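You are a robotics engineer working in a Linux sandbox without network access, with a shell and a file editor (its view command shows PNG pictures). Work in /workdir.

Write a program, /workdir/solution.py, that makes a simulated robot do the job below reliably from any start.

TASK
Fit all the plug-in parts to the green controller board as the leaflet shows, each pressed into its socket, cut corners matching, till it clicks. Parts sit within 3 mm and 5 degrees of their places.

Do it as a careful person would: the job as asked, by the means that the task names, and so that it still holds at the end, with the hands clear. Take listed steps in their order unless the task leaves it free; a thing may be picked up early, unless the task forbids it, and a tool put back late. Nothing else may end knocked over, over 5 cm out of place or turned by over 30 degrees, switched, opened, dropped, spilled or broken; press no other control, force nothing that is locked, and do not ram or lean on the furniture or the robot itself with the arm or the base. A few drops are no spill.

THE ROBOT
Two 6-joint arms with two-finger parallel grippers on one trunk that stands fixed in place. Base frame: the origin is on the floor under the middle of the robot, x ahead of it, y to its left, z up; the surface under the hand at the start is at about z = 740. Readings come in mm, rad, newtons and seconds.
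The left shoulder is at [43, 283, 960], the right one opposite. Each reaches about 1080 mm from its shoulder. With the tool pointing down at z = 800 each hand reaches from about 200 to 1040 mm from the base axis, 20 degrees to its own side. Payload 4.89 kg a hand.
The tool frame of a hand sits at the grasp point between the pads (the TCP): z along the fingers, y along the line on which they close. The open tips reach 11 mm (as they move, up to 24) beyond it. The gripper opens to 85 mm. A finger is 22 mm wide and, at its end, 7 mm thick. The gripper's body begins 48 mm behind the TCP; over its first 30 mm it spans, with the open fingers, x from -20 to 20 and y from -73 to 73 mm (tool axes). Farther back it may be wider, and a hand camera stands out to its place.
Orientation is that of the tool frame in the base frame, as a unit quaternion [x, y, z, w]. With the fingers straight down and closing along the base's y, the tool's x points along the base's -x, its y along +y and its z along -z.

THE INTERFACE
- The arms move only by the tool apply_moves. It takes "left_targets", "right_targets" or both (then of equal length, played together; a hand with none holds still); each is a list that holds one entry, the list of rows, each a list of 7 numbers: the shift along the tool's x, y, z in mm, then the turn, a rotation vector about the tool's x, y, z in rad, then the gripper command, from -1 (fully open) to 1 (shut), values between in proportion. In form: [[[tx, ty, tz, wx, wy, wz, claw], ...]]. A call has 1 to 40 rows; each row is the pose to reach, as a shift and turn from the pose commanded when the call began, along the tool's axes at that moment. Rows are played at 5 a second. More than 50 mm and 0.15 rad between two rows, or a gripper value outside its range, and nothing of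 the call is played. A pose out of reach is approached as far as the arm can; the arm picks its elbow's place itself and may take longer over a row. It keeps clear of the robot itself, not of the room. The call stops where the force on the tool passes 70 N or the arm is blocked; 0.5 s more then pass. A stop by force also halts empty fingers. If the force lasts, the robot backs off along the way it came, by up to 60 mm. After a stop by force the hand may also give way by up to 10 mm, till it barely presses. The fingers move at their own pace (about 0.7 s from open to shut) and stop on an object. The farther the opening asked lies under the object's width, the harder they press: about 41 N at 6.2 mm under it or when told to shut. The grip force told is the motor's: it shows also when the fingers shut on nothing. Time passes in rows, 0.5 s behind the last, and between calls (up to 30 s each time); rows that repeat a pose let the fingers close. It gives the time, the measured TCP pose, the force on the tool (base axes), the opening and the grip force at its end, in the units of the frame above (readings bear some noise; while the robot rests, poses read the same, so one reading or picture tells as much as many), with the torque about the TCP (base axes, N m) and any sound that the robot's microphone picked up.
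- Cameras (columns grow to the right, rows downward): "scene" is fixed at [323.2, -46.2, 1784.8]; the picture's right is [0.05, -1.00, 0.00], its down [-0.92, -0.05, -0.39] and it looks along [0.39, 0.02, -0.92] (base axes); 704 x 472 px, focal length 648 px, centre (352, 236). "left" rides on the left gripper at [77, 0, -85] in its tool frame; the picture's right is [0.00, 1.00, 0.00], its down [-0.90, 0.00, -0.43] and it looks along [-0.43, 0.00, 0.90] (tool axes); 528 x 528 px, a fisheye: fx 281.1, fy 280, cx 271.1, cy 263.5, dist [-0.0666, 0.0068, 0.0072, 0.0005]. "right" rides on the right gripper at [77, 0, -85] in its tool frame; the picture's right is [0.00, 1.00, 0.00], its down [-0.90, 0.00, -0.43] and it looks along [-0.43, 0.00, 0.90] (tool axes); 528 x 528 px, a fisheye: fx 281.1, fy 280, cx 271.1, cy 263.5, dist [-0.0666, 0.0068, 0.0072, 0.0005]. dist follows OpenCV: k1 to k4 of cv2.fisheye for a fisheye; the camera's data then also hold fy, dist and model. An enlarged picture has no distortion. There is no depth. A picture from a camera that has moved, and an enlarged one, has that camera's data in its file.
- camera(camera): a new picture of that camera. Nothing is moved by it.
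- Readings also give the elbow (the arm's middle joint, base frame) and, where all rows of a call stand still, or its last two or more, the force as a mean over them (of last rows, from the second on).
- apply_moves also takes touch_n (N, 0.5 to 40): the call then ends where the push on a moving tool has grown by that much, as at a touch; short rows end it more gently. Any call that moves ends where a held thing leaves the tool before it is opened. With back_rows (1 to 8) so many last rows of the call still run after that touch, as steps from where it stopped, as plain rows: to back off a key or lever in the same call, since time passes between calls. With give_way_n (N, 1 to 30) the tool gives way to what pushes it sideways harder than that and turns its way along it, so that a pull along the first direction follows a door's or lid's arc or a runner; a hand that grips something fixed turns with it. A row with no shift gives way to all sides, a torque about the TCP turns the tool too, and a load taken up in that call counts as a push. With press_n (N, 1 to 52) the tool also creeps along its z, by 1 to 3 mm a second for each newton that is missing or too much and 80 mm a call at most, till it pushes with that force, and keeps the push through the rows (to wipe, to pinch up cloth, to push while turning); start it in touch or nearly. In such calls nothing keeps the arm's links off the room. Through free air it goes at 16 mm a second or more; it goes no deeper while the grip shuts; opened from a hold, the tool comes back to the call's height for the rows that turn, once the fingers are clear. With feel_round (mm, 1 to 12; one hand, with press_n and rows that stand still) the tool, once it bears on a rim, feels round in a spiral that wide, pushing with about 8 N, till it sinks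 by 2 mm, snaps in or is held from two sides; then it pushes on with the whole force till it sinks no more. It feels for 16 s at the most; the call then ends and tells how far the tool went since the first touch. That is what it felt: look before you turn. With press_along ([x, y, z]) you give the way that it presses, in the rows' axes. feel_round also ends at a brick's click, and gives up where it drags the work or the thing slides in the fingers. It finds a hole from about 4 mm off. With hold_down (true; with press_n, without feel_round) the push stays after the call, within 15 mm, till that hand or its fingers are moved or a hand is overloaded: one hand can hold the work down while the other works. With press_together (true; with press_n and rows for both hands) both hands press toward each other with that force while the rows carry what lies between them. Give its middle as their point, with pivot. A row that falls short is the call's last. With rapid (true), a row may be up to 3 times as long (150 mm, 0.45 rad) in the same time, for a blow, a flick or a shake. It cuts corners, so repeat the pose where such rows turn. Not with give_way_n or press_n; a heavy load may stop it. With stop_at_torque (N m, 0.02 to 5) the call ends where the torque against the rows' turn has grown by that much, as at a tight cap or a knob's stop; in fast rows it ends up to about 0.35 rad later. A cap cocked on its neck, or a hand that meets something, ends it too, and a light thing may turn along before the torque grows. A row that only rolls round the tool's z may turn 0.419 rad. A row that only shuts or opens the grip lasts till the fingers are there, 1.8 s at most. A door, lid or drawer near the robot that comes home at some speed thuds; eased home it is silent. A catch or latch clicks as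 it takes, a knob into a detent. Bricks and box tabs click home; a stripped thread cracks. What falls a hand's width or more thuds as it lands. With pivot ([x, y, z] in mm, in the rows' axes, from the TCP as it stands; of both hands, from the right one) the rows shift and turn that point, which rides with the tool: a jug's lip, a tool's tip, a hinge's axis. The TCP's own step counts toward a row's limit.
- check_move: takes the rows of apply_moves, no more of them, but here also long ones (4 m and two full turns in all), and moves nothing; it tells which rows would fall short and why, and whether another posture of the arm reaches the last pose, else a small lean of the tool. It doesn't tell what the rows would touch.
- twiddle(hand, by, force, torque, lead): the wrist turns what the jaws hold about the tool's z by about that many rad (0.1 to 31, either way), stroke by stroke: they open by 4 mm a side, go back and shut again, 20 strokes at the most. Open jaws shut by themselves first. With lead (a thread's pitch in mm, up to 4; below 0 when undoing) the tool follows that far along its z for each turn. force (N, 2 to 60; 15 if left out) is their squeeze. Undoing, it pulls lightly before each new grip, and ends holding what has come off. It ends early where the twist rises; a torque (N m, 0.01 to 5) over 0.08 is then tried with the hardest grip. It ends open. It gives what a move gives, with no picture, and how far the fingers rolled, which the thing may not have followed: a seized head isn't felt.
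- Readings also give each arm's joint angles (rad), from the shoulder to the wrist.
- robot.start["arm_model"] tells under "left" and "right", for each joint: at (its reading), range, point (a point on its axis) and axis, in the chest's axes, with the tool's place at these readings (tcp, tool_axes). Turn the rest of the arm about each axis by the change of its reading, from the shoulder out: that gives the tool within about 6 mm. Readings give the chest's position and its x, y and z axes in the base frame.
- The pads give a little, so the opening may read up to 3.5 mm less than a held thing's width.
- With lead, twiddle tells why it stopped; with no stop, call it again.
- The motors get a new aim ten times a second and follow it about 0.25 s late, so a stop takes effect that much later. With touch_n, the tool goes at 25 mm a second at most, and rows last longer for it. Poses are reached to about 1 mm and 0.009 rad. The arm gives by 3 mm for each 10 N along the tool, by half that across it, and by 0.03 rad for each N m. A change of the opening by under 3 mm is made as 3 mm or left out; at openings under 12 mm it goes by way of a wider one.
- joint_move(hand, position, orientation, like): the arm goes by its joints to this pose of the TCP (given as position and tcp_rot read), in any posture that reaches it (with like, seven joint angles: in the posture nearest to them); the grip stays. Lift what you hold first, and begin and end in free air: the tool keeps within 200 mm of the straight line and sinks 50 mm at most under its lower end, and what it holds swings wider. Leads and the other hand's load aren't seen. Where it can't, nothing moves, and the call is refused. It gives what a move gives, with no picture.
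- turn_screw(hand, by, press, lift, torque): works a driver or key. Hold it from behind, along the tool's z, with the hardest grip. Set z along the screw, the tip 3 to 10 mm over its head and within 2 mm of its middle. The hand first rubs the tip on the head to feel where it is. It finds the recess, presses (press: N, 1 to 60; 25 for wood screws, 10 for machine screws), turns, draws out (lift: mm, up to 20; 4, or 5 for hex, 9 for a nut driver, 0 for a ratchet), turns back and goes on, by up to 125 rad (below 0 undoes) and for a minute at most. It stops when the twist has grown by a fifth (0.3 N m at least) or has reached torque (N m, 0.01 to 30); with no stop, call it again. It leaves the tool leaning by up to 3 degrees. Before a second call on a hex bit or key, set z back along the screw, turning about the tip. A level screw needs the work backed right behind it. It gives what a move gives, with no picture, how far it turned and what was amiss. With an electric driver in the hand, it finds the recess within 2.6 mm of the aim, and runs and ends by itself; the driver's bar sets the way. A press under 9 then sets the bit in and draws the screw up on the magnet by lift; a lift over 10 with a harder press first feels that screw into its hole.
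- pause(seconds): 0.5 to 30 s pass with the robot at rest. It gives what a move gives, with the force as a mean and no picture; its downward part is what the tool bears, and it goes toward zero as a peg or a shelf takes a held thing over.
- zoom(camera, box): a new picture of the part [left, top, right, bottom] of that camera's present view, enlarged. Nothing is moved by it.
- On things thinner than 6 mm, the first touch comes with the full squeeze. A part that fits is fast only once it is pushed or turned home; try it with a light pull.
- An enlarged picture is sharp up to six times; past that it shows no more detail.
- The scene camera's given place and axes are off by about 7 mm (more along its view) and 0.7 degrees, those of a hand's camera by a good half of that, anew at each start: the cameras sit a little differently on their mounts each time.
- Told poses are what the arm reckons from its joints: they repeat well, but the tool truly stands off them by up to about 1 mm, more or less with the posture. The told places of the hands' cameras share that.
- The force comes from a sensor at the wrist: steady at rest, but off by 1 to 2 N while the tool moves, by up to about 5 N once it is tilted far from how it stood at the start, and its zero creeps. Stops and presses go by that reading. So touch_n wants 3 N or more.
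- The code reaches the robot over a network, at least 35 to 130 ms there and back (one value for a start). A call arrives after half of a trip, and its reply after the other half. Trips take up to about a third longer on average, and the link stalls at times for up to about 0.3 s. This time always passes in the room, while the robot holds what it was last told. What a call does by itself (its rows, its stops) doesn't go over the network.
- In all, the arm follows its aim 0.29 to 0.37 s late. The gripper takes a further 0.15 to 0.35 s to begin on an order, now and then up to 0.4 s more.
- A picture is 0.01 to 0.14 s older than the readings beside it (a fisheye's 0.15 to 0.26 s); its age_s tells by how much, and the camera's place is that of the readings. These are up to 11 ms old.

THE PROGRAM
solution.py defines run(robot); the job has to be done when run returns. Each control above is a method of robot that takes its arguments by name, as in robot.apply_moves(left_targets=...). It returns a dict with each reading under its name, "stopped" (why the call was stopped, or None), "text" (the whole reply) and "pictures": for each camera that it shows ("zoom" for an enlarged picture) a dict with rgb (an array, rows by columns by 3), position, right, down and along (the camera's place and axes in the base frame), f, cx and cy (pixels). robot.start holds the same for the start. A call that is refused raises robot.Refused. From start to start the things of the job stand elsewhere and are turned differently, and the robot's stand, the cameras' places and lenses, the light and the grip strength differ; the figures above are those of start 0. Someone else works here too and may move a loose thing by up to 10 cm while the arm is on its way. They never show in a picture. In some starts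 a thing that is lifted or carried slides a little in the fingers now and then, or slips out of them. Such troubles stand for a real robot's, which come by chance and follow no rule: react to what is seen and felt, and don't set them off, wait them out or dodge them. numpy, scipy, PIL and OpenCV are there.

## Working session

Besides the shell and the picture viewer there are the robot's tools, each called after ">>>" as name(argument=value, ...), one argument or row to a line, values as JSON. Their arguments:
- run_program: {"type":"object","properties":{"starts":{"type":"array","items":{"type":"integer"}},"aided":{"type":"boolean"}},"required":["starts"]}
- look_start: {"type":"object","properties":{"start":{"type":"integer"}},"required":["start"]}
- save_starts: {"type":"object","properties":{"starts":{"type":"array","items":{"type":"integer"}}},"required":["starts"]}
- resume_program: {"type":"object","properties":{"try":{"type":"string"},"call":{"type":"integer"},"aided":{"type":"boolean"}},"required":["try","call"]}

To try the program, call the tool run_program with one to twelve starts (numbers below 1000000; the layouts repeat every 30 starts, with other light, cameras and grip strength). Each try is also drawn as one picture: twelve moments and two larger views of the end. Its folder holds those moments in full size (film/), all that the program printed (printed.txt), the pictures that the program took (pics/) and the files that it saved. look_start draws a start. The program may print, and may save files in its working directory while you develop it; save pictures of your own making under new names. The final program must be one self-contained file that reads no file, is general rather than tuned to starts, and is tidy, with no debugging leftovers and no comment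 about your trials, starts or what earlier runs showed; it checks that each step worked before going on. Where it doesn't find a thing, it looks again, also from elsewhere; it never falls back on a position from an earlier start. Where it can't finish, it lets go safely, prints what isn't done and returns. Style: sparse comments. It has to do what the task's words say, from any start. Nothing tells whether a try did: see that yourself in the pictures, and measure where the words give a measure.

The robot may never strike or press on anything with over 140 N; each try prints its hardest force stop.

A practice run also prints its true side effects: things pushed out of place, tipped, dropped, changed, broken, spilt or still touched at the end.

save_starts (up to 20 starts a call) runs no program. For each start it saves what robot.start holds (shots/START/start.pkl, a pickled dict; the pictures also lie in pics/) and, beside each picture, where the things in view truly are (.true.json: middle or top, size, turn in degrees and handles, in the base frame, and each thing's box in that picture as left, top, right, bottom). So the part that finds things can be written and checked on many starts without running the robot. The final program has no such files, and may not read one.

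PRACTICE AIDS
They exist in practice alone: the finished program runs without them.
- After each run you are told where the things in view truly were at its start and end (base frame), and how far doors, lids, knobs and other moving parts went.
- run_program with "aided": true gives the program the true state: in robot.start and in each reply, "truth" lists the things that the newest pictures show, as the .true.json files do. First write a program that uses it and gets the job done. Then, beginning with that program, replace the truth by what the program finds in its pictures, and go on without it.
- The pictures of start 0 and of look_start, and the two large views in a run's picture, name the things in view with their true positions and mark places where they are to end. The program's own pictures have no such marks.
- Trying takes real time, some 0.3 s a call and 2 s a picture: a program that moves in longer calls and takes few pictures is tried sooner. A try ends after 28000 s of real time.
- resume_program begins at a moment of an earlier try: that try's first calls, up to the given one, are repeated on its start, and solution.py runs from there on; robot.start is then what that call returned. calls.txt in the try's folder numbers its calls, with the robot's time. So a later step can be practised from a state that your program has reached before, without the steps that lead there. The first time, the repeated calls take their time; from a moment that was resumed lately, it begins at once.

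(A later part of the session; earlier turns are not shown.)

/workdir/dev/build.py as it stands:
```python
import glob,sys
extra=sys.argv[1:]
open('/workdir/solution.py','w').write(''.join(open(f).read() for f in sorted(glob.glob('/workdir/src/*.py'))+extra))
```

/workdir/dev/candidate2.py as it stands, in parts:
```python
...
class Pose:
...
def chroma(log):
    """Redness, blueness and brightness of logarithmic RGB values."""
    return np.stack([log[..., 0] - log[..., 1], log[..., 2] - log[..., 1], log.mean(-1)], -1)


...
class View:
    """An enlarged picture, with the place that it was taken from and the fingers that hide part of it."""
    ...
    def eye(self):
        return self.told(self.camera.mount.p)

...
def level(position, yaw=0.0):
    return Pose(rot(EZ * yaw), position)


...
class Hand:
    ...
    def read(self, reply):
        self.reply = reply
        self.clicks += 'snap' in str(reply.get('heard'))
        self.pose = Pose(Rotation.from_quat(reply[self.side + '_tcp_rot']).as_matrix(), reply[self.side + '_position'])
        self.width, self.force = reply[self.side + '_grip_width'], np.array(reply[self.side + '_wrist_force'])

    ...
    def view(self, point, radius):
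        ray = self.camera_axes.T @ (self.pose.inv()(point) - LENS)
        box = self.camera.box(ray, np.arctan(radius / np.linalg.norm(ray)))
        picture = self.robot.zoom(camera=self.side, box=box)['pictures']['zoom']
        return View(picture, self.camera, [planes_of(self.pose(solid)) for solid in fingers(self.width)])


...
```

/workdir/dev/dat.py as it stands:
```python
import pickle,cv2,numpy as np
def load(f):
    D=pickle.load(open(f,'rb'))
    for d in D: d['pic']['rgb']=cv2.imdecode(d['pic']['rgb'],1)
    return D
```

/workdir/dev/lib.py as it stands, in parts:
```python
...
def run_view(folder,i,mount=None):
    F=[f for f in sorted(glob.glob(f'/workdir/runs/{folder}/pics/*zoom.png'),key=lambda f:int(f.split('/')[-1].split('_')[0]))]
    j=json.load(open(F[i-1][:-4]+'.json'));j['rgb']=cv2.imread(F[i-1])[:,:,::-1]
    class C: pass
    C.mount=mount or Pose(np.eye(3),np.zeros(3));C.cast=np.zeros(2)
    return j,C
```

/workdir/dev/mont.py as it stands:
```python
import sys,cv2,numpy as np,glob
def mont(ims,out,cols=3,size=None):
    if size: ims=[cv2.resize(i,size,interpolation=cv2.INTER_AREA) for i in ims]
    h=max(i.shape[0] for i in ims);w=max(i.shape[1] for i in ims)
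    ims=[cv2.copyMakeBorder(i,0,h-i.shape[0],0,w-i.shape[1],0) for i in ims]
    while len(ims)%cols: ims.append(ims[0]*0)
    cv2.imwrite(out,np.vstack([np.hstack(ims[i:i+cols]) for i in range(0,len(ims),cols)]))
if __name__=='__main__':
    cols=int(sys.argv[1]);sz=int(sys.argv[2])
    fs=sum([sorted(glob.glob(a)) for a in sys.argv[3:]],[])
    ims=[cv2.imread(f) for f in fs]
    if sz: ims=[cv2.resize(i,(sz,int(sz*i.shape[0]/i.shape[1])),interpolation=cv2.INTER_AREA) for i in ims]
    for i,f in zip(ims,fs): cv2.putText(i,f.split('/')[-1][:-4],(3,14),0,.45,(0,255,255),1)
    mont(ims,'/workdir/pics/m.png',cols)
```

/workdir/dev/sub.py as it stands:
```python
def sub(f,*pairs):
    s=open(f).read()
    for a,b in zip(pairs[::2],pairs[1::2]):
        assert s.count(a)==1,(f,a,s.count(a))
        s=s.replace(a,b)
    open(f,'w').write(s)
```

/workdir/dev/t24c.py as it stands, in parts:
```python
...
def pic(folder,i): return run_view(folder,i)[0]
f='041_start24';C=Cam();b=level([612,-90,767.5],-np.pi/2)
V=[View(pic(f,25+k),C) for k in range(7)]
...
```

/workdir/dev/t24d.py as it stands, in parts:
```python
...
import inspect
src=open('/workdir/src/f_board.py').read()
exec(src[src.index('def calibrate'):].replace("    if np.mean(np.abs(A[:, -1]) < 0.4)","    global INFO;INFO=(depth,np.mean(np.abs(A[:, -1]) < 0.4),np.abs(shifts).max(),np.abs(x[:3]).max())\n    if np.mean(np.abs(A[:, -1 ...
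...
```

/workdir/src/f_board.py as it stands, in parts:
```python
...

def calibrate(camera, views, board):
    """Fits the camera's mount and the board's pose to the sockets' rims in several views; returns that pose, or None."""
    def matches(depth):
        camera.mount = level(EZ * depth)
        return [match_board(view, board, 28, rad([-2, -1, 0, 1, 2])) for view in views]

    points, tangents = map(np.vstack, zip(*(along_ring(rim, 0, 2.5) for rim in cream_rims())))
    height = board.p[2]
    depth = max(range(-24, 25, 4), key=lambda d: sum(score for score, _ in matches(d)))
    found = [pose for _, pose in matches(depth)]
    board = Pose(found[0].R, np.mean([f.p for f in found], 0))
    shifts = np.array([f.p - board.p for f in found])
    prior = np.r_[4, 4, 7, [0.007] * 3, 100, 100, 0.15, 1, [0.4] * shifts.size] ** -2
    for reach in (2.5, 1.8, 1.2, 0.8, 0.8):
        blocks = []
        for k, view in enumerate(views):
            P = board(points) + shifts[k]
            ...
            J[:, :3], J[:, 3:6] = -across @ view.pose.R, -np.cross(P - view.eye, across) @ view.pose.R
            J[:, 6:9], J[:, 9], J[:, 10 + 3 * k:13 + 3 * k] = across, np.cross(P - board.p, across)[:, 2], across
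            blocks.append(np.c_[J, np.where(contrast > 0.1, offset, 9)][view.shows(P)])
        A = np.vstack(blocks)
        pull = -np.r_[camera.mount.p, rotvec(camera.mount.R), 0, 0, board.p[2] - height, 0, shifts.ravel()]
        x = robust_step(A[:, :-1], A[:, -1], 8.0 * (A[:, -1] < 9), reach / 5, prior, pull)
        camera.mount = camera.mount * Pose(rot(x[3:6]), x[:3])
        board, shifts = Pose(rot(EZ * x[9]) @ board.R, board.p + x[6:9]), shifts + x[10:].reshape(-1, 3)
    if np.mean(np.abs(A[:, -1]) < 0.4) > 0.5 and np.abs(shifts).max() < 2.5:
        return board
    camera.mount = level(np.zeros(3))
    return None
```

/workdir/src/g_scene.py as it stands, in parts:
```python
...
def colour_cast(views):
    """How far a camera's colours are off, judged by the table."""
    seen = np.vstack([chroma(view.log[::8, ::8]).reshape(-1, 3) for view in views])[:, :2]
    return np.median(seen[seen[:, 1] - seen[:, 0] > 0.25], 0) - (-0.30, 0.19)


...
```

>>> save_starts(
  starts=[384,385,386,387,390,391,392,393,394,395,396,397,398,399,400,401,402,403,404,405],
)

```text
shots/384: start.pkl, pics/000_scene.true.json, pics/000_right.true.json, pics/000_left.true.json
shots/385: start.pkl, pics/000_scene.true.json, pics/000_right.true.json, pics/000_left.true.json
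shots/386: start.pkl, pics/000_scene.true.json, pics/000_right.true.json, pics/000_left.true.json
shots/387: start.pkl, pics/000_scene.true.json, pics/000_right.true.json, pics/000_left.true.json
shots/390: start.pkl, pics/000_scene.true.json, pics/000_right.true.json, pics/000_left.true.json
shots/391: start.pkl, pics/000_scene.true.json, pics/000_right.true.json, pics/000_left.true.json
shots/392: start.pkl, pics/000_scene.true.json, pics/000_right.true.json, pics/000_left.true.json
shots/393: start.pkl, pics/000_scene.true.json, pics/000_right.true.json, pics/000_left.true.json
shots/394: start.pkl, pics/000_scene.true.json, pics/000_right.true.json, pics/000_left.true.json
shots/395: start.pkl, pics/000_scene.true.json, pics/000_right.true.json, pics/000_left.true.json
shots/396: start.pkl, pics/000_scene.true.json, pics/000_right.true.json, pics/000_left.true.json
shots/397: start.pkl, pics/000_scene.true.json, pics/000_right.true.json, pics/000_left.true.json
shots/398: start.pkl, pics/000_scene.true.json, pics/000_right.true.json, pics/000_left.true.json
shots/399: start.pkl, pics/000_scene.true.json, pics/000_right.true.json, pics/000_left.true.json
shots/400: start.pkl, pics/000_scene.true.json, pics/000_right.true.json, pics/000_left.true.json
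shots/401: start.pkl, pics/000_scene.true.json, pics/000_right.true.json, pics/000_left.true.json
shots/402: start.pkl, pics/000_scene.true.json, pics/000_right.true.json, pics/000_left.true.json
shots/403: start.pkl, pics/000_scene.true.json, pics/000_right.true.json, pics/000_left.true.json
shots/404: start.pkl, pics/000_scene.true.json, pics/000_right.true.json, pics/000_left.true.json
shots/405: start.pkl, pics/000_scene.true.json, pics/000_right.true.json, pics/000_left.true.json
```

>>> save_starts(
  starts=[406,407,408,409,410,411,412,413,414,415,416,417,420,421,422,423,424,425,426,427],
)

```text
shots/406: start.pkl, pics/000_scene.true.json, pics/000_right.true.json, pics/000_left.true.json
shots/407: start.pkl, pics/000_scene.true.json, pics/000_right.true.json, pics/000_left.true.json
shots/408: start.pkl, pics/000_scene.true.json, pics/000_right.true.json, pics/000_left.true.json
shots/409: start.pkl, pics/000_scene.true.json, pics/000_right.true.json, pics/000_left.true.json
shots/410: start.pkl, pics/000_scene.true.json, pics/000_right.true.json, pics/000_left.true.json
shots/411: start.pkl, pics/000_scene.true.json, pics/000_right.true.json, pics/000_left.true.json
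shots/412: start.pkl, pics/000_scene.true.json, pics/000_right.true.json, pics/000_left.true.json
shots/413: start.pkl, pics/000_scene.true.json, pics/000_right.true.json, pics/000_left.true.json
shots/414: start.pkl, pics/000_scene.true.json, pics/000_right.true.json, pics/000_left.true.json
shots/415: start.pkl, pics/000_scene.true.json, pics/000_right.true.json, pics/000_left.true.json
shots/416: start.pkl, pics/000_scene.true.json, pics/000_right.true.json, pics/000_left.true.json
shots/417: start.pkl, pics/000_scene.true.json, pics/000_right.true.json, pics/000_left.true.json
shots/420: start.pkl, pics/000_scene.true.json, pics/000_right.true.json, pics/000_left.true.json
shots/421: start.pkl, pics/000_scene.true.json, pics/000_right.true.json, pics/000_left.true.json
shots/422: start.pkl, pics/000_scene.true.json, pics/000_right.true.json, pics/000_left.true.json
shots/423: start.pkl, pics/000_scene.true.json, pics/000_right.true.json, pics/000_left.true.json
shots/424: start.pkl, pics/000_scene.true.json, pics/000_right.true.json, pics/000_left.true.json
shots/425: start.pkl, pics/000_scene.true.json, pics/000_right.true.json, pics/000_left.true.json
shots/426: start.pkl, pics/000_scene.true.json, pics/000_right.true.json, pics/000_left.true.json
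shots/427: start.pkl, pics/000_scene.true.json, pics/000_right.true.json, pics/000_left.true.json
```

>>> save_starts(
  starts=[428,429,430,431,432,433,434,435,436,437,438,439,440,441,442,443,444,445,446,447],
)

```text
shots/428: start.pkl, pics/000_scene.true.json, pics/000_right.true.json, pics/000_left.true.json
shots/429: start.pkl, pics/000_scene.true.json, pics/000_right.true.json, pics/000_left.true.json
shots/430: start.pkl, pics/000_scene.true.json, pics/000_right.true.json, pics/000_left.true.json
shots/431: start.pkl, pics/000_scene.true.json, pics/000_right.true.json, pics/000_left.true.json
shots/432: start.pkl, pics/000_scene.true.json, pics/000_right.true.json, pics/000_left.true.json
shots/433: start.pkl, pics/000_scene.true.json, pics/000_right.true.json, pics/000_left.true.json
shots/434: start.pkl, pics/000_scene.true.json, pics/000_right.true.json, pics/000_left.true.json
shots/435: start.pkl, pics/000_scene.true.json, pics/000_right.true.json, pics/000_left.true.json
shots/436: start.pkl, pics/000_scene.true.json, pics/000_right.true.json, pics/000_left.true.json
shots/437: start.pkl, pics/000_scene.true.json, pics/000_right.true.json, pics/000_left.true.json
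shots/438: start.pkl, pics/000_scene.true.json, pics/000_right.true.json, pics/000_left.true.json
shots/439: start.pkl, pics/000_scene.true.json, pics/000_right.true.json, pics/000_left.true.json
shots/440: start.pkl, pics/000_scene.true.json, pics/000_right.true.json, pics/000_left.true.json
shots/441: start.pkl, pics/000_scene.true.json, pics/000_right.true.json, pics/000_left.true.json
shots/442: start.pkl, pics/000_scene.true.json, pics/000_right.true.json, pics/000_left.true.json
shots/443: start.pkl, pics/000_scene.true.json, pics/000_right.true.json, pics/000_left.true.json
shots/444: start.pkl, pics/000_scene.true.json, pics/000_right.true.json, pics/000_left.true.json
shots/445: start.pkl, pics/000_scene.true.json, pics/000_right.true.json, pics/000_left.true.json
shots/446: start.pkl, pics/000_scene.true.json, pics/000_right.true.json, pics/000_left.true.json
shots/447: start.pkl, pics/000_scene.true.json, pics/000_right.true.json, pics/000_left.true.json
```

```bash
ls /workdir/shots | wc -l
```

```text
150
```

```bash
cd /workdir/dev; export OMP_NUM_THREADS=1 OPENBLAS_NUM_THREADS=1; cat > t25.py <<'E'
from lib import *
def stats(rgb):
    log=cv2.GaussianBlur(np.log(rgb.astype('f')+20),(0,0),.8);c=chroma(log)
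    m=(c[...,1]-c[...,0]>.25)&(c[...,2]>3.9);m=cv2.erode(m.astype('uint8'),np.ones((9,9),'uint8'))>0
    g=rgb.astype('f').mean(2);noise=np.std((g-cv2.GaussianBlur(g,(0,0),1.5))[m])/np.median(g[m])
    a=np.hypot(*np.gradient(cv2.GaussianBlur(g,(0,0),.5)));b=np.hypot(*np.gradient(cv2.GaussianBlur(g,(0,0),2.)))
    disc=np.hypot(*(np.mgrid[:528,:528]-264))<240
    e=disc&(b>np.percentile(b[disc],97));sharp=np.percentile(a[e]/b[e],85)
    return [*(np.median(c[m],0)-[-.3,.19,0]),noise*100,sharp]
R={}
for d in sorted(glob.glob('/workdir/shots/*')):
    n=int(d.split('/')[-1])
    if n<300: continue
    for s in('left','right'): R[n,s[0]]=stats(cv2.imread(f'{d}/pics/000_{s}.png')[:,:,::-1])
T={}
for d in sorted(glob.glob('/workdir/runs/0[2-4]*')):
    n=int(d.split('start')[-1])
    for s in('left','right'):
        if (n,s[0]) not in T and os.path.exists(f'{d}/pics/000_{s}.png'): T[n,s[0]]=stats(cv2.imread(f'{d}/pics/000_{s}.png')[:,:,::-1])
A=np.array(list(R.values()));B=np.array(list(T.values()));K=list(R)
A=np.c_[A,A[:,1]-A[:,0],A[:,1]+A[:,0]];B=np.c_[B,B[:,1]-B[:,0],B[:,1]+B[:,0]]
print(len(A),len(B))
for j,n in enumerate('red blue light noise sharp b-r b+r'.split()):
    o=A[:,j].argsort()
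    print(n,'tested %.2f..%.2f'%(B[:,j].min(),B[:,j].max()),'low',[f'{K[k][0]}{K[k][1]} {A[k,j]:.2f}' for k in o[:5]],'high',[f'{K[k][0]}{K[k][1]} {A[k,j]:.2f}' for k in o[::-1][:5]])
E
python3 t25.py
```

```text
280 64
red tested -0.10..0.05 low ['433l -0.13', '400l -0.11', '337r -0.10', '384l -0.09', '340r -0.09'] high ['344l 0.10', '423l 0.08', '377r 0.08', '445r 0.08', '316l 0.07']
blue tested -0.06..0.06 low ['344l -0.12', '423l -0.11', '408r -0.09', '374l -0.09', '387l -0.08'] high ['362r 0.06', '384l 0.06', '340r 0.06', '305r 0.06', '331r 0.05']
light tested 4.73..5.27 low ['334r 4.62', '404r 4.68', '431r 4.70', '367r 4.74', '395l 4.75'] high ['377l 5.34', '393l 5.30', '405l 5.29', '305l 5.28', '333l 5.24']
noise tested 0.60..2.51 low ['317r 0.54', '385r 0.58', '347r 0.59', '318r 0.59', '391r 0.60'] high ['306l 3.15', '433l 2.85', '429l 2.83', '426l 2.66', '443l 2.64']
sharp tested 1.92..2.80 low ['354l 1.81', '345r 1.82', '440r 1.82', '305r 1.82', '435r 1.83'] high ['306l 2.76', '372l 2.74', '349l 2.74', '413l 2.72', '351l 2.71']
b-r tested -0.09..0.12 low ['344l -0.21', '423l -0.19', '377r -0.15', '445r -0.13', '391l -0.13'] high ['433l 0.17', '384l 0.15', '340r 0.15', '337r 0.13', '400l 0.13']
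b+r tested -0.08..0.04 low ['400l -0.09', '433l -0.09', '301r -0.08', '434r -0.08', '436l -0.08'] high ['413r 0.04', '416l 0.03', '310r 0.03', '345r 0.03', '312r 0.03']
```

```bash
cd /workdir; export OMP_NUM_THREADS=1 OPENBLAS_NUM_THREADS=1; python3 - <<'E'
import cv2,sys
sys.path.insert(0,'dev')
from mont import mont
ims=[]
for k in '344l 423l 433l 384l 334r 377l 306l 305r'.split():
    i=cv2.imread(f"shots/{k[:3]}/pics/000_{'left' if k[3]=='l' else 'right'}.png")[40:440,40:490].copy();cv2.putText(i,k,(3,14),0,.5,(0,255,255),1);ims.append(i)
mont(ims,'pics/m.png',4)
E
```

```text
(no output)
```

View /workdir/pics/m.png

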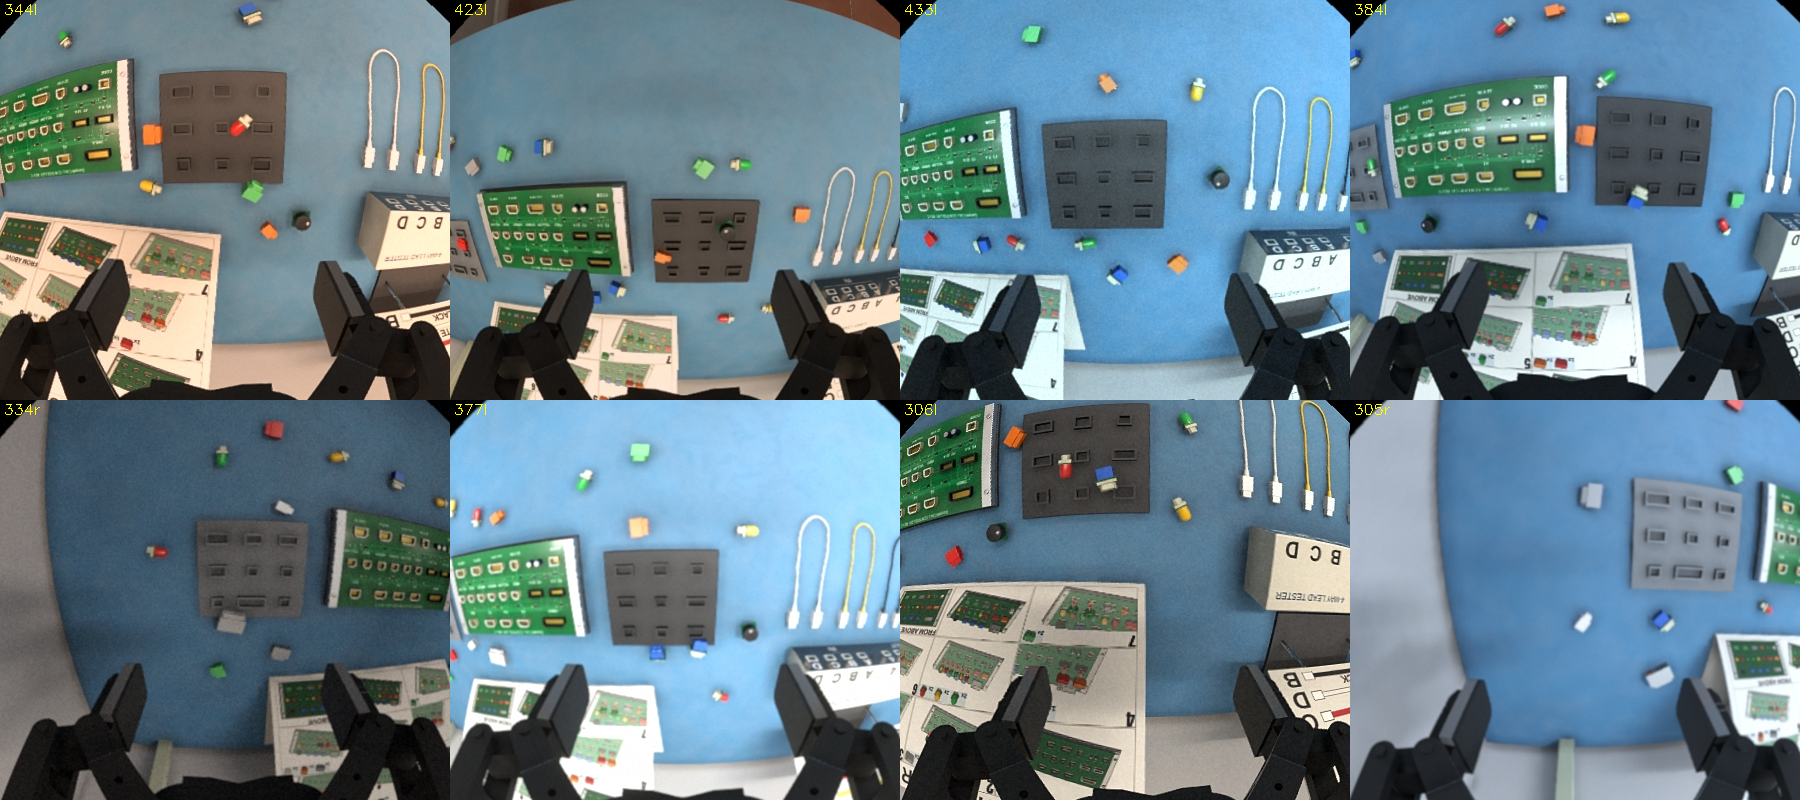

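```bash
cd /workdir; export OMP_NUM_THREADS=1 OPENBLAS_NUM_THREADS=1; PYTHONPATH=dev python3 - <<'E'
from sub import sub
sub('src/g_scene.py','''    return np.median(seen[seen[:, 1] - seen[:, 0] > 0.25], 0) - (-0.30, 0.19)
''','''    blueness = seen[:, 1] - seen[:, 0]
    return np.median(seen[blueness > np.percentile(blueness, 75) - 0.24], 0) - (-0.30, 0.19)
''')
E
cd dev; cat > t26.py <<'E'
from lib import *
class Cam:
    def __init__(s): s.mount=Pose(np.eye(3),np.zeros(3));s.cast=np.zeros(2)
def pic(folder,i): return run_view(folder,i)[0]
D=[]
for f in sys.argv[1:]:
    f=f.split('/')[-1]
    for h in (0,12):
        V=[View(pic(f,h+k),Cam()) for k in (1,3,4,5,7,8,9,11,12)]
        seen = np.vstack([chroma(view.log[::8, ::8]).reshape(-1, 3) for view in V])[:, :2]
        old=np.median(seen[seen[:, 1] - seen[:, 0] > 0.25], 0) - (-0.30, 0.19)
        D.append([*(colour_cast(V)-old),np.mean(seen[:, 1] - seen[:, 0] > 0.25)])
D=np.array(D);np.set_printoptions(precision=3);print(D.min(0),D.max(0))
src=open('/workdir/src/f_board.py').read()
f='041_start24';b=level([612,-90,767.5],-np.pi/2)
for d in (-4,0,4,10,20):
    exec(src[src.index('def calibrate'):].replace("range(-24, 25, 4)",f"[{d}]").replace("    if np.mean(np.abs(A[:, -1]) < 0.4)","    print(depth,np.mean(np.abs(A[:, -1]) < 0.4),np.abs(shifts).max(),camera.mount.p)\n    if np.mean(np.abs(A[:, -1]) < 0.4)"))
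    C=Cam();calibrate(C,[View(pic(f,25+k),C) for k in range(4)],b)
E
python3 t26.py ../runs/03[4-5]_* ../runs/041_*
```

```text
[-0.    -0.     0.583] [0.    0.    0.683]
-4 0.8800539083557951 0.4178849697525159 [  3.381  -0.461 -12.774]
0 0.09905660377358491 2.1956275470182716 [  0.58  -19.01   -0.619]
4 0.10983827493261455 0.9291238765019454 [ 10.591 -12.244   0.799]
10 0.07816711590296496 0.9761592675362836 [  2.491 -14.927   7.473]
20 0.11253369272237197 0.46141815941145037 [ 4.428 -9.782 18.728]
```

```bash
cd /workdir; PYTHONPATH=dev python3 - <<'E'
from sub import sub
sub('src/f_board.py','< 0.4) > 0.5 and','< 0.4) > 0.35 and')
E
python3 dev/build.py dev/x_debug.py; cat dev/sum.py
```

```text
import sys,re
for d in sys.argv[1:]:
    L=open(d+'/log.txt').read().splitlines();out=[];t0=0
    for l in L:
        w=l.split()
        if len(w)<4: continue
        if w[3]=='=====': out.append(' | '+''.join(w[4:])+':')
        elif w[3]=='plan': out.append({'fit':'F','stand':'S','shift':'h'}[w[5]] if w[4]=='right' else {'fit':'F','stand':'S','shift':'h'}[w[5]]+"'")
        elif w[3]=='RECOVER': out.append('!')
        elif w[3]=='hold' and w[4]=='MOVED': out.append('~')
        elif w[3]=='enter' and 'False' in w[4]: out.append('x')
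        elif w[3]=='survey': out.append('[survey %s]'%w[5]+(' '.join(w[8:]) if w[8]!='[]' else ''))
        elif w[3]=='!' and w[4]=='snap':
            m=re.search(r"press_n': (\d+)",l);out.append('(%s)'%(m.group(1) if m else 't'))
    print(d,''.join(out),L[-1])
```

>>> run_program(
  starts=[344,433,334,377],
  aided=true,
)

```text
start 344: the program ran to its end; ended at 2299 s after 1116 calls; force stops 0; side effects: none; picture: runs/049_start344/film.png
truly, at the start (base frame, mm): grey timer module middle [432.0, -235.0, 747.0], turned -154.0 degrees; blue relay board middle [498.0, -336.0, 749.0], turned -49.0 degrees; blue relay board middle [479.0, 299.0, 749.0], turned -63.0 degrees; blue relay board middle [435.0, 325.0, 749.0], turned -1.0 degrees; black buzzer board middle [759.0, 374.0, 753.0], turned 90.0 degrees; orange fuse carrier middle [641.0, 176.0, 749.0], turned -2.0 degrees; red fuse carrier middle [823.0, -371.0, 746.0], turned -107.0 degrees; red lamp board middle [632.0, 287.0, 755.0], turned 45.0 degrees; yellow lamp board middle [694.0, -397.0, 748.0], turned 59.0 degrees; green lamp board middle [474.0, 37.0, 748.0], turned -62.0 degrees; green lamp board middle [582.0, -399.0, 748.0], turned -66.0 degrees; red lamp board middle [543.0, -293.0, 748.0], turned -49.0 degrees; yellow lamp board middle [714.0, 167.0, 748.0], turned -19.0 degrees; white coding block middle [813.0, -246.0, 746.0], turned 113.0 degrees; orange terminal block middle [780.0, 331.0, 747.0], turned -47.0 degrees; grey terminal block middle [723.0, -256.0, 752.0], turned -141.0 degrees
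truly, at the end (base frame, mm): grey timer module middle [660.0, 98.0, 778.0], turned -90.0 degrees; blue relay board middle [660.0, -38.0, 775.0], turned -90.0 degrees; blue relay board middle [660.0, 40.0, 775.0], turned -91.0 degrees; blue relay board middle [660.0, 1.0, 775.0], turned -90.0 degrees; black buzzer board middle [660.0, -86.0, 774.0], turned -89.0 degrees; orange fuse carrier middle [612.0, 112.0, 773.0], turned -90.0 degrees; red fuse carrier middle [612.0, 74.0, 773.0], turned -90.0 degrees; red lamp board middle [612.0, -72.0, 777.0], turned -90.0 degrees; yellow lamp board middle [612.0, -99.0, 777.0], turned -90.0 degrees; green lamp board middle [612.0, -18.0, 777.0], turned -91.0 degrees; green lamp board middle [612.0, -45.0, 777.0], turned -90.0 degrees; red lamp board middle [612.0, 36.0, 777.0], turned -91.0 degrees; yellow lamp board middle [612.0, 9.0, 777.0], turned -90.0 degrees; white coding block middle [564.0, 116.0, 774.0], turned -90.0 degrees; orange terminal block middle [564.0, 44.0, 773.0], turned -90.0 degrees; grey terminal block middle [564.0, 4.0, 773.0], turned -90.0 degrees
RED 2: stopped in row 3 (left hand): the held thing left the tool; the commanded pose is now the measured one
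CALL KEYS: the arm fell short
CALL KEYS: the arm fell short
CALL KEYS: the arm fell short
CALL KEYS: the grey terminal is not where it was seen
CALL KEYS: the grey terminal is not where it was seen
CALL KEYS: the grey terminal is not where it was seen
CALL KEYS: the grey terminal is not where it was seen
All parts are fitted.

start 433: the program ran to its end; ended at 2278 s after 1143 calls; force stops 0; side effects: none; picture: runs/049_start433/film.png
truly, at the start (base frame, mm): grey timer module middle [492.0, -87.0, 747.0], turned -109.0 degrees; blue relay board middle [370.0, -110.0, 749.0], turned 33.0 degrees; blue relay board middle [789.0, 278.0, 749.0], turned -138.0 degrees; blue relay board middle [737.0, 59.0, 749.0], turned -174.0 degrees; black buzzer board middle [633.0, 415.0, 753.0], turned -46.0 degrees; orange fuse carrier middle [769.0, 371.0, 746.0], turned 47.0 degrees; red fuse carrier middle [730.0, -65.0, 746.0], turned 124.0 degrees; red lamp board middle [732.0, 123.0, 748.0], turned -33.0 degrees; yellow lamp board middle [729.0, -286.0, 748.0], turned 121.0 degrees; green lamp board middle [732.0, 234.0, 748.0], turned 94.0 degrees; green lamp board middle [547.0, -224.0, 748.0], turned 161.0 degrees; red lamp board middle [569.0, -288.0, 755.0], turned 179.0 degrees; yellow lamp board middle [517.0, 382.0, 748.0], turned 80.0 degrees; white coding block middle [401.0, -360.0, 746.0], turned -136.0 degrees; orange terminal block middle [511.0, 271.0, 747.0], turned 123.0 degrees; grey terminal block middle [742.0, -365.0, 747.0], turned 121.0 degrees
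truly, at the end (base frame, mm): grey timer module middle [660.0, 98.0, 777.0], turned -90.0 degrees; blue relay board middle [660.0, 40.0, 775.0], turned -90.0 degrees; blue relay board middle [660.0, -38.0, 775.0], turned -91.0 degrees; blue relay board middle [660.0, 1.0, 775.0], turned -90.0 degrees; black buzzer board middle [730.0, 423.0, 752.0], turned -39.0 degrees; orange fuse carrier middle [612.0, 112.0, 773.0], turned -91.0 degrees; red fuse carrier middle [612.0, 74.0, 773.0], turned -90.0 degrees; red lamp board middle [612.0, 36.0, 777.0], turned -89.0 degrees; yellow lamp board middle [612.0, -99.0, 777.0], turned -90.0 degrees; green lamp board middle [612.0, -45.0, 777.0], turned -90.0 degrees; green lamp board middle [612.0, -18.0, 777.0], turned -90.0 degrees; red lamp board middle [612.0, -72.0, 777.0], turned -90.0 degrees; yellow lamp board middle [612.0, 9.0, 777.0], turned -91.0 degrees; white coding block middle [564.0, 116.0, 774.0], turned -90.0 degrees; orange terminal block middle [564.0, 44.0, 773.0], turned -90.0 degrees; grey terminal block middle [564.0, 4.0, 773.0], turned -90.0 degrees
BZ1: the buzzer is not as expected
BZ1: the buzzer is not where it was seen
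BZ1: the buzzer is not where it was seen
BZ1: the buzzer is not where it was seen
BZ1: no way to look at the buzzer
BZ1: no way to look at the buzzer
BZ1: no way to look at the buzzer
BZ1: no way to look at the buzzer
BZ1: no way to look at the buzzer
BZ1: no way to look at the buzzer
BZ1: no way to look at the buzzer
BZ1: no way to look at the buzzer
GREEN 1: the fingers met something
GREEN 1: the fingers met something
RED 1: the red lamp doesn't go in
OUT B: stopped in row 7 (right hand): the held thing left the tool; the commanded pose is now the measured one
BZ1: no way to look at the buzzer
BZ1: no way to look at the buzzer
BZ1: no way to look at the buzzer
BZ1: no way to look at the buzzer
BZ1: no way to look at the buzzer
BZ1: no way to look at the buzzer
BZ1: no way to look at the buzzer
BZ1: no way to look at the buzzer
BZ1: no way to look at the buzzer
BZ1: no way to look at the buzzer
BZ1: no way to look at the buzzer
BZ1: no way to look at the buzzer
Not done: BZ1

start 334: the program ran to its end; ended at 1864 s after 979 calls; force stops 0; side effects: none; picture: runs/049_start334/film.png
truly, at the start (base frame, mm): grey timer module middle [664.0, -324.0, 754.0], turned 78.0 degrees; blue relay board middle [418.0, -65.0, 749.0], turned -100.0 degrees; blue relay board middle [351.0, 147.0, 749.0], turned -33.0 degrees; blue relay board middle [679.0, 208.0, 750.0], turned -112.0 degrees; black buzzer board middle [464.0, 264.0, 753.0], turned 168.0 degrees; orange fuse carrier middle [630.0, 349.0, 746.0], turned 98.0 degrees; red fuse carrier middle [370.0, -267.0, 746.0], turned 173.0 degrees; red lamp board middle [406.0, 284.0, 748.0], turned -172.0 degrees; yellow lamp board middle [401.0, -170.0, 748.0], turned 19.0 degrees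; green lamp board middle [776.0, 205.0, 748.0], turned 61.0 degrees; green lamp board middle [417.0, -339.0, 748.0], turned 86.0 degrees; red lamp board middle [555.0, -433.0, 748.0], turned 166.0 degrees; yellow lamp board middle [432.0, 43.0, 748.0], turned 7.0 degrees; white coding block middle [491.0, -252.0, 747.0], turned 34.0 degrees; orange terminal block middle [422.0, 103.0, 747.0], turned -149.0 degrees; grey terminal block middle [724.0, -244.0, 747.0], turned -106.0 degrees
truly, at the end (base frame, mm): grey timer module middle [610.0, 48.0, 778.0], turned -90.0 degrees; blue relay board middle [610.0, -10.0, 775.0], turned -90.0 degrees; blue relay board middle [610.0, -49.0, 775.0], turned -90.0 degrees; blue relay board middle [610.0, -88.0, 775.0], turned -90.0 degrees; black buzzer board middle [610.0, -136.0, 774.0], turned -91.0 degrees; orange fuse carrier middle [562.0, 62.0, 773.0], turned -90.0 degrees; red fuse carrier middle [562.0, 24.0, 773.0], turned -89.0 degrees; red lamp board middle [562.0, -14.0, 777.0], turned -90.0 degrees; yellow lamp board middle [562.0, -149.0, 777.0], turned -90.0 degrees; green lamp board middle [562.0, -95.0, 777.0], turned -90.0 degrees; green lamp board middle [562.0, -68.0, 777.0], turned -90.0 degrees; red lamp board middle [562.0, -122.0, 777.0], turned -90.0 degrees; yellow lamp board middle [562.0, -41.0, 777.0], turned -90.0 degrees; white coding block middle [514.0, 66.0, 774.0], turned -90.0 degrees; orange terminal block middle [514.0, -6.0, 773.0], turned -90.0 degrees; grey terminal block middle [514.0, -46.0, 773.0], turned -90.0 degrees
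CALL KEYS: stopped in row 3 (right hand): the held thing left the tool; the commanded pose is now the measured one
All parts are fitted.

start 377: the program ran to its end; ended at 1860 s after 970 calls; force stops 0; side effects: none; picture: runs/049_start377/film.png
truly, at the start (base frame, mm): grey timer module middle [839.0, -61.0, 747.0], turned 82.0 degrees; blue relay board middle [645.0, -207.0, 749.0], turned 157.0 degrees; blue relay board middle [808.0, 320.0, 756.0], turned -105.0 degrees; blue relay board middle [823.0, 256.0, 750.0], turned -86.0 degrees; black buzzer board middle [781.0, 396.0, 753.0], turned -168.0 degrees; orange fuse carrier middle [628.0, 238.0, 746.0], turned 4.0 degrees; red fuse carrier middle [851.0, -222.0, 746.0], turned -65.0 degrees; red lamp board middle [914.0, 363.0, 748.0], turned 153.0 degrees; yellow lamp board middle [543.0, -110.0, 748.0], turned -104.0 degrees; green lamp board middle [555.0, 162.0, 748.0], turned 59.0 degrees; green lamp board middle [917.0, -278.0, 748.0], turned 172.0 degrees; red lamp board middle [574.0, -42.0, 748.0], turned -102.0 degrees; yellow lamp board middle [631.0, 383.0, 748.0], turned -179.0 degrees; white coding block middle [818.0, -132.0, 746.0], turned -149.0 degrees; orange terminal block middle [584.0, 7.0, 747.0], turned 25.0 degrees; grey terminal block middle [843.0, -350.0, 747.0], turned -116.0 degrees
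truly, at the end (base frame, mm): grey timer module middle [760.0, 98.0, 778.0], turned -90.0 degrees; blue relay board middle [760.0, 40.0, 775.0], turned -90.0 degrees; blue relay board middle [760.0, -38.0, 775.0], turned -90.0 degrees; blue relay board middle [760.0, 1.0, 775.0], turned -90.0 degrees; black buzzer board middle [760.0, -86.0, 774.0], turned -91.0 degrees; orange fuse carrier middle [712.0, 112.0, 773.0], turned -90.0 degrees; red fuse carrier middle [712.0, 74.0, 773.0], turned -90.0 degrees; red lamp board middle [712.0, -72.0, 777.0], turned -90.0 degrees; yellow lamp board middle [712.0, 9.0, 777.0], turned -89.0 degrees; green lamp board middle [712.0, -18.0, 777.0], turned -90.0 degrees; green lamp board middle [712.0, -45.0, 777.0], turned -89.0 degrees; red lamp board middle [712.0, 36.0, 777.0], turned -90.0 degrees; yellow lamp board middle [712.0, -99.0, 777.0], turned -90.0 degrees; white coding block middle [664.0, 116.0, 774.0], turned -90.0 degrees; orange terminal block middle [664.0, 44.0, 773.0], turned -90.0 degrees; grey terminal block middle [664.0, 4.0, 773.0], turned -90.0 degrees
BZ1: the buzzer is not where it was seen
BZ1: the buzzer is not where it was seen
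All parts are fitted.
```

```bash
cd /workdir; python3 dev/sum.py runs/049_*; sed -n 1,50p runs/049_start433/log.txt | cut -c1-190; echo; awk '/===== CALL KEYS/,/===== 12 V/' runs/049_start344/log.txt | cut -c1-220
```

```text
runs/049_start334 [survey 82] | BZ1:F'(30) | TIMER:hSF(40) | K1:hSF(30) | K2:h'S'F'(30) | K3:S'F'(20) | F2:SF(40) | F1:h'S'F'(20) | GREEN1:SF(12) | GREEN2:h'S'F'(20) | YELLOW1:S'~F'(30) | YELLOW2:SF(30) | RED1:h'S'F'(12) | RED2:SF(30) | CALLKEYS:S!F(40) | 12VIN:SF(30) | CODE:SF(30) | OUTA:S'~F'(30) | OUTB:h~SF(30) 1864.2 #979 p267 end cpu 138 mem 792
runs/049_start344 [survey 80] | BZ1:F'(30) | TIMER:SF(30) | K1:SF(30) | K2:S'F'(30) | K3:hSF(20) | F2:SF(30) | F1:h'S'F'(20) | GREEN1:S'F'(30) | GREEN2:hSF(20) | YELLOW1:h'S'F'(20) | YELLOW2:hSF(30) | RED1:SF(30) | RED2:h'!h'S'F'(30) | CALLKEYS:!!!!!!![survey 38]SF'(40) | 12VIN:S'F'(20) | CODE:hSF(30) | OUTA:SF(30) | OUTB:h'S'F'(12) 2298.5 #1116 p313 end cpu 231 mem 919
runs/049_start377 [survey 96] | BZ1:!!h'S'F'(20) | TIMER:h'S'F'(20) | K1:SF(30) | K2:S'F'(30) | K3:S'F'(20) | F2:SF(20) | F1:S'F'(20) | GREEN1:S'F'(30) | GREEN2:hSF~(20) | YELLOW1:SF(30) | YELLOW2:S'F'(12) | RED1:S'F'(30) | RED2:h'S'F'(12) | CALLKEYS:SF(40) | 12VIN:SF(30) | CODE:hSF(30) | OUTA:S'F'(30) | OUTB:SF(12) 1859.7 #970 p262 end cpu 167 mem 745
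runs/049_start433 [survey 56] | BZ1:F'!!!!!!!!!!!! | TIMER:SF(12) | K1:SF(30) | K2:S'F'(30) | K3:S'F'(30) | F2:h'S'F'(40) | F1:S'F'(30) | GREEN1:h!h!hSF(20) | GREEN2:S'F'(12) | YELLOW1:S'~S'~S'F'(12) | YELLOW2:hSF(30) | RED1:h'S'F'xx!~F'(30) | RED2:hSF~(20) | CALLKEYS:S~F(30) | 12VIN:S'F'(20) | CODE:hSF(20) | OUTA:S'F'(20) | OUTB:hS~F!hSF(20) | BZ1:!!!!!!!!!!!! 2277.5 #1143 p325 end cpu 167 mem 647
  60.1 #49 p24   feel True -2.0 [0.2 0.4 1.2]
  62.8 #50 p24 table left 740.95
  78.9 #59 p28 calib 4 [611.7   8.1 768.4] True [-1.  -0.8  1.6] [0.2 0.3 0.4]
 100.8 #62 p28   feel True -2.2 [0.7 0.2 2.4]
 103.4 #63 p28 table right 740.73
 119.5 #72 p32 calib 4 [611.   11.3 768.2] True [-1.7  3.3  6.4] [ 0.3 -0.5 -0.2]
 119.5 #72 p32 survey cpu 56 18 lack []
 119.5 #72 p32 ===== BZ1
 162.5 #78 p34 examine buzzer [633.2 414.1 753.7] up [ 0. -0.  1.] e0.76 c0.36 2 moved [ 0.7  0.6 -0. ]  err [ 0.2 -0.9  0.7] tilt 0/1
 162.5 #78 p34 plan left fit [633.2 414.1 753.7] w23.0 f20 gap11 lean1 dn cpu 0.1
 169.2 #81 p35 RECOVER the buzzer is not as expected fit e0.30 c-1.20 best e0.76 c0.36
 178.1 #85 p37 RECOVER the buzzer is not where it was seen fit e0.26 c-1.20 best e0.27 c-1.20
 184.4 #91 p40 search cpu 12 lack []
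 207.1 #97 p42 RECOVER the buzzer is not where it was seen fit e0.32 c-0.69 best e0.28 c-0.60
 213.6 #103 p45 search cpu 13 lack []
 238.1 #108 p47 RECOVER the buzzer is not where it was seen fit e0.35 c0.11 best e0.51 c0.12
 252.2 #116 p50 search cpu 16 lack []
 271.4 #117 p50 RECOVER no way to look at the buzzer fit e0.35 c0.01 best e0.38 c0.01
 271.4 #117 p50 RECOVER no way to look at the buzzer fit e0.35 c0.01 best e0.38 c0.01
 271.4 #117 p50 RECOVER no way to look at the buzzer fit e0.35 c0.01 best e0.38 c0.01
 273.2 #118 p50 RECOVER no way to look at the buzzer fit e0.35 c0.01 best e0.38 c0.01
 274.7 #119 p50 RECOVER no way to look at the buzzer fit e0.35 c0.01 best e0.38 c0.01
 274.7 #119 p50 RECOVER no way to look at the buzzer fit e0.35 c0.01 best e0.38 c0.01
 274.7 #119 p50 RECOVER no way to look at the buzzer fit e0.35 c0.01 best e0.38 c0.01
 276.5 #120 p50 RECOVER no way to look at the buzzer fit e0.35 c0.01 best e0.38 c0.01
 276.5 #120 p50 ===== TIMER
 282.6 #124 p52 examine timer [491.1 -85.1 748.2] up [0. 1. 0.] e0.80 c0.63 2 moved [ 0.4 -0.  -0.2]  err [-0.9  1.9  1.2] tilt 90/90
 282.6 #124 p52 plan right stand [491.1 -85.1 748.2] w39.8 f25 gap10 lean45 up cpu 0.7
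 291.3 #127 p53   last e0.78 c0.71 [-0.1 -0.3  0. ] err [-0.9  1.6  1.2] tilt 90/90
 296.2 #129 p53   feel False -0.2 [-1.2  0.3 -0.1]
 298.0 #131 p54   snap w140 true [0.6 0.5 0.9] tilt 90/90
 300.7 #132 p54   took w40.0
 300.7 #133 p55   hold same g0.90 true [0.  0.5 1.8] tilt 90/90 w40.0
 305.9 #135 p56   hold same g0.79 true [1.  0.2 0.7] tilt 0/0 w40.0
 310.8 #137 p56   feel True 0.6 [0.  2.3 0.4]
 315.0 #139 p56 plan right fit [460.  -80.  757.1] w14.6 f20 gap11 lean0 up cpu 0.1
 326.5 #143 p57   last e0.75 c0.46 [-0.5  0.3  0. ] err [-0.5  1.3  1.2] tilt 0/0
 331.4 #145 p57   feel False 0.1 [-0.5  0.7  0.3]
 332.9 #147 p58   snap w51 true [-0.5  0.5  0.2] tilt 0/1
 335.7 #148 p58   took w14.7
 338.1 #150 p59   hold same g0.92 true [-1.2  1.1  0.5] tilt 0/0 w14.7
 338.1 #151 p60   track [-0.1 -0.1  0. ] 0.01 deg share 1.00
 343.0 #153 p60   feel True -0.3 [-0.5  0.3  0.2]
 351.2 #154 p60    ! snap stopped in row 2 (right hand): it sank and bears again, or is held from two sides; the commanded pose is now the measured one {'press_n': 12}
 351.2 #154 p60   press 12 [-0.3 -0.7 -5.2] [0.  0.4 1. ]
 362.1 #161 p60   press 25 [-0.1  0.3 -0.9] [0.4 0.1 3.2]
 362.1 #161 p60   enter True [ 0.1 -0.3 -6.4]
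 366.3 #164 p61   seated True e0.79 c0.36 [-0.2  0.3  0.2] err [-0.9  1.1  0.2] tilt 0/0
 366.3 #164 p61 ===== K1
 372.0 #168 p63 examine relay [ 369.5 -109.1  750.1] up [-0.   1.  -0.1] e0.79 c0.67 2 moved [ 0.   0.4 -0.3]  err [-0.5  0.9  1.1] tilt 96/97

1557.5 #765 p206 ===== CALL KEYS
1561.3 #766 p206    ! SHORT out of reach, approached as far as the arm can: row 14 (row 14: the arm would meet the robot's body; short by 39.0 mm and 0.017 ra
1562.3 #767 p206    ! SHORT out of reach, approached as far as the arm can: row 1 (row 1: the arm would meet the robot's body; short by 39.0 mm and 0.017 rad)
1562.3 #767 p206 RECOVER the arm fell short fit e0.65 c0.35 best e0.71 c0.41
1563.3 #768 p206    ! SHORT out of reach, approached as far as the arm can: row 1 (row 1: the arm would meet the robot's body; short by 39.0 mm and 0.017 rad)
1564.3 #769 p206    ! SHORT out of reach, approached as far as the arm can: row 1 (row 1: the arm would meet the robot's body; short by 39.0 mm and 0.017 rad)
1564.3 #769 p206 RECOVER the arm fell short fit e0.65 c0.35 best e0.71 c0.41
1565.4 #770 p206    ! SHORT out of reach, approached as far as the arm can: row 1 (row 1: the arm would meet the robot's body; short by 39.0 mm and 0.017 rad)
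1566.4 #771 p206    ! SHORT out of reach, approached as far as the arm can: row 1 (row 1: the arm would meet the robot's body; short by 39.0 mm and 0.017 rad)
1566.4 #771 p206 RECOVER the arm fell short fit e0.65 c0.35 best e0.71 c0.41
1574.0 #774 p207 RECOVER the grey terminal is not where it was seen fit e0.38 c-0.29 best e0.43 c-0.15
1585.7 #782 p210 search cpu 13 lack []
1608.3 #788 p212 RECOVER the grey terminal is not where it was seen fit e0.30 c-0.13 best e0.34 c-0.14
1615.4 #794 p215 search cpu 22 lack []
1647.1 #800 p217 RECOVER the grey terminal is not where it was seen fit e0.35 c-0.26 best e0.39 c-0.24
1654.6 #806 p220 search cpu 20 lack []
1692.7 #813 p222 RECOVER the grey terminal is not where it was seen fit e0.17 c-1.20 best e0.15 c-1.20
1712.3 #819 p224 search cpu 1 lack ['grey terminal']
1770.3 #868 p248 survey cpu 38 18 lack []
1819.9 #876 p250 examine grey terminal [ 723.6 -254.7  752.1] up [0.3 0.9 0.2] e0.72 c0.10 2 moved [0.  2.1 0.1]  err [0.6 1.3 0.1] tilt 78/80
1819.9 #876 p250 plan right stand [ 723.6 -254.7  752.1] w30.4 f18 gap10 lean38 up cpu 1.0
1835.7 #881 p251   last e0.69 c0.33 [ 0.3 -2.1  0. ] err [ 1.  -0.8  0.1] tilt 78/80
1841.4 #883 p251   feel False 0.2 [1.4 0.  0. ]
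1843.0 #885 p252   snap w110 true [-1.1 -0.2 -0.6] tilt 78/80
1845.9 #886 p252   took w30.4
1845.9 #887 p253   hold same g0.82 true [-1.4 -0.3 -0.6] tilt 78/80 w30.4
1849.8 #889 p254   hold same g0.83 true [-1.3  0.6 -0.7] tilt 2/0 w30.4
1855.0 #891 p254   feel True -0.9 [ 0.4 -1.6 -0.8]
1871.2 #898 p256 examine grey terminal [444.6  -2.6 752.1] up [0. 0. 1.] e0.54 c0.53 2 moved [0.6 1.4 0. ]  err [0.6 1.4 0.1] tilt 0/0
1871.2 #898 p256 plan left fit [444.6  -2.6 752.1] w14.8 f20 gap11 lean0 dn cpu 0.0
1876.8 #901 p257   last e0.53 c0.29 [-0.4 -0.  -0. ] err [0.2 1.3 0.1] tilt 0/0
1881.8 #903 p257   feel False 0.5 [-0.5  0.7  0. ]
1883.3 #905 p258   snap w72 true [-0.3  0.3  0.1] tilt 0/0
1886.1 #906 p258   took w14.7
1889.3 #908 p259   hold same g0.90 true [-0.8  0.2 -0.3] tilt 1/1 w14.7
1889.3 #909 p260   track [-0.3 -0.   0. ] 0.03 deg share 1.00
1894.2 #911 p260   feel True -0.8 [-0.3  0.3  0.2]
1903.0 #912 p260   press 12 [-1.4  0.4 -4.1] [-1.3  1.1  1.8]
1908.9 #915 p260    ! snap None {'press_n': 40}
1914.5 #919 p260   press 20 [ 0.5  0.3 -1.5] [0.9 1.3 3.1]
1914.5 #919 p260   enter True [-1.   0.6 -6.4]
1918.5 #922 p261   seated True e0.57 c0.65 [-0.1  0.1 -0.1] err [0.5 0.9 0.3] tilt 0/0
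1918.5 #922 p261 ===== 12 V IN
```

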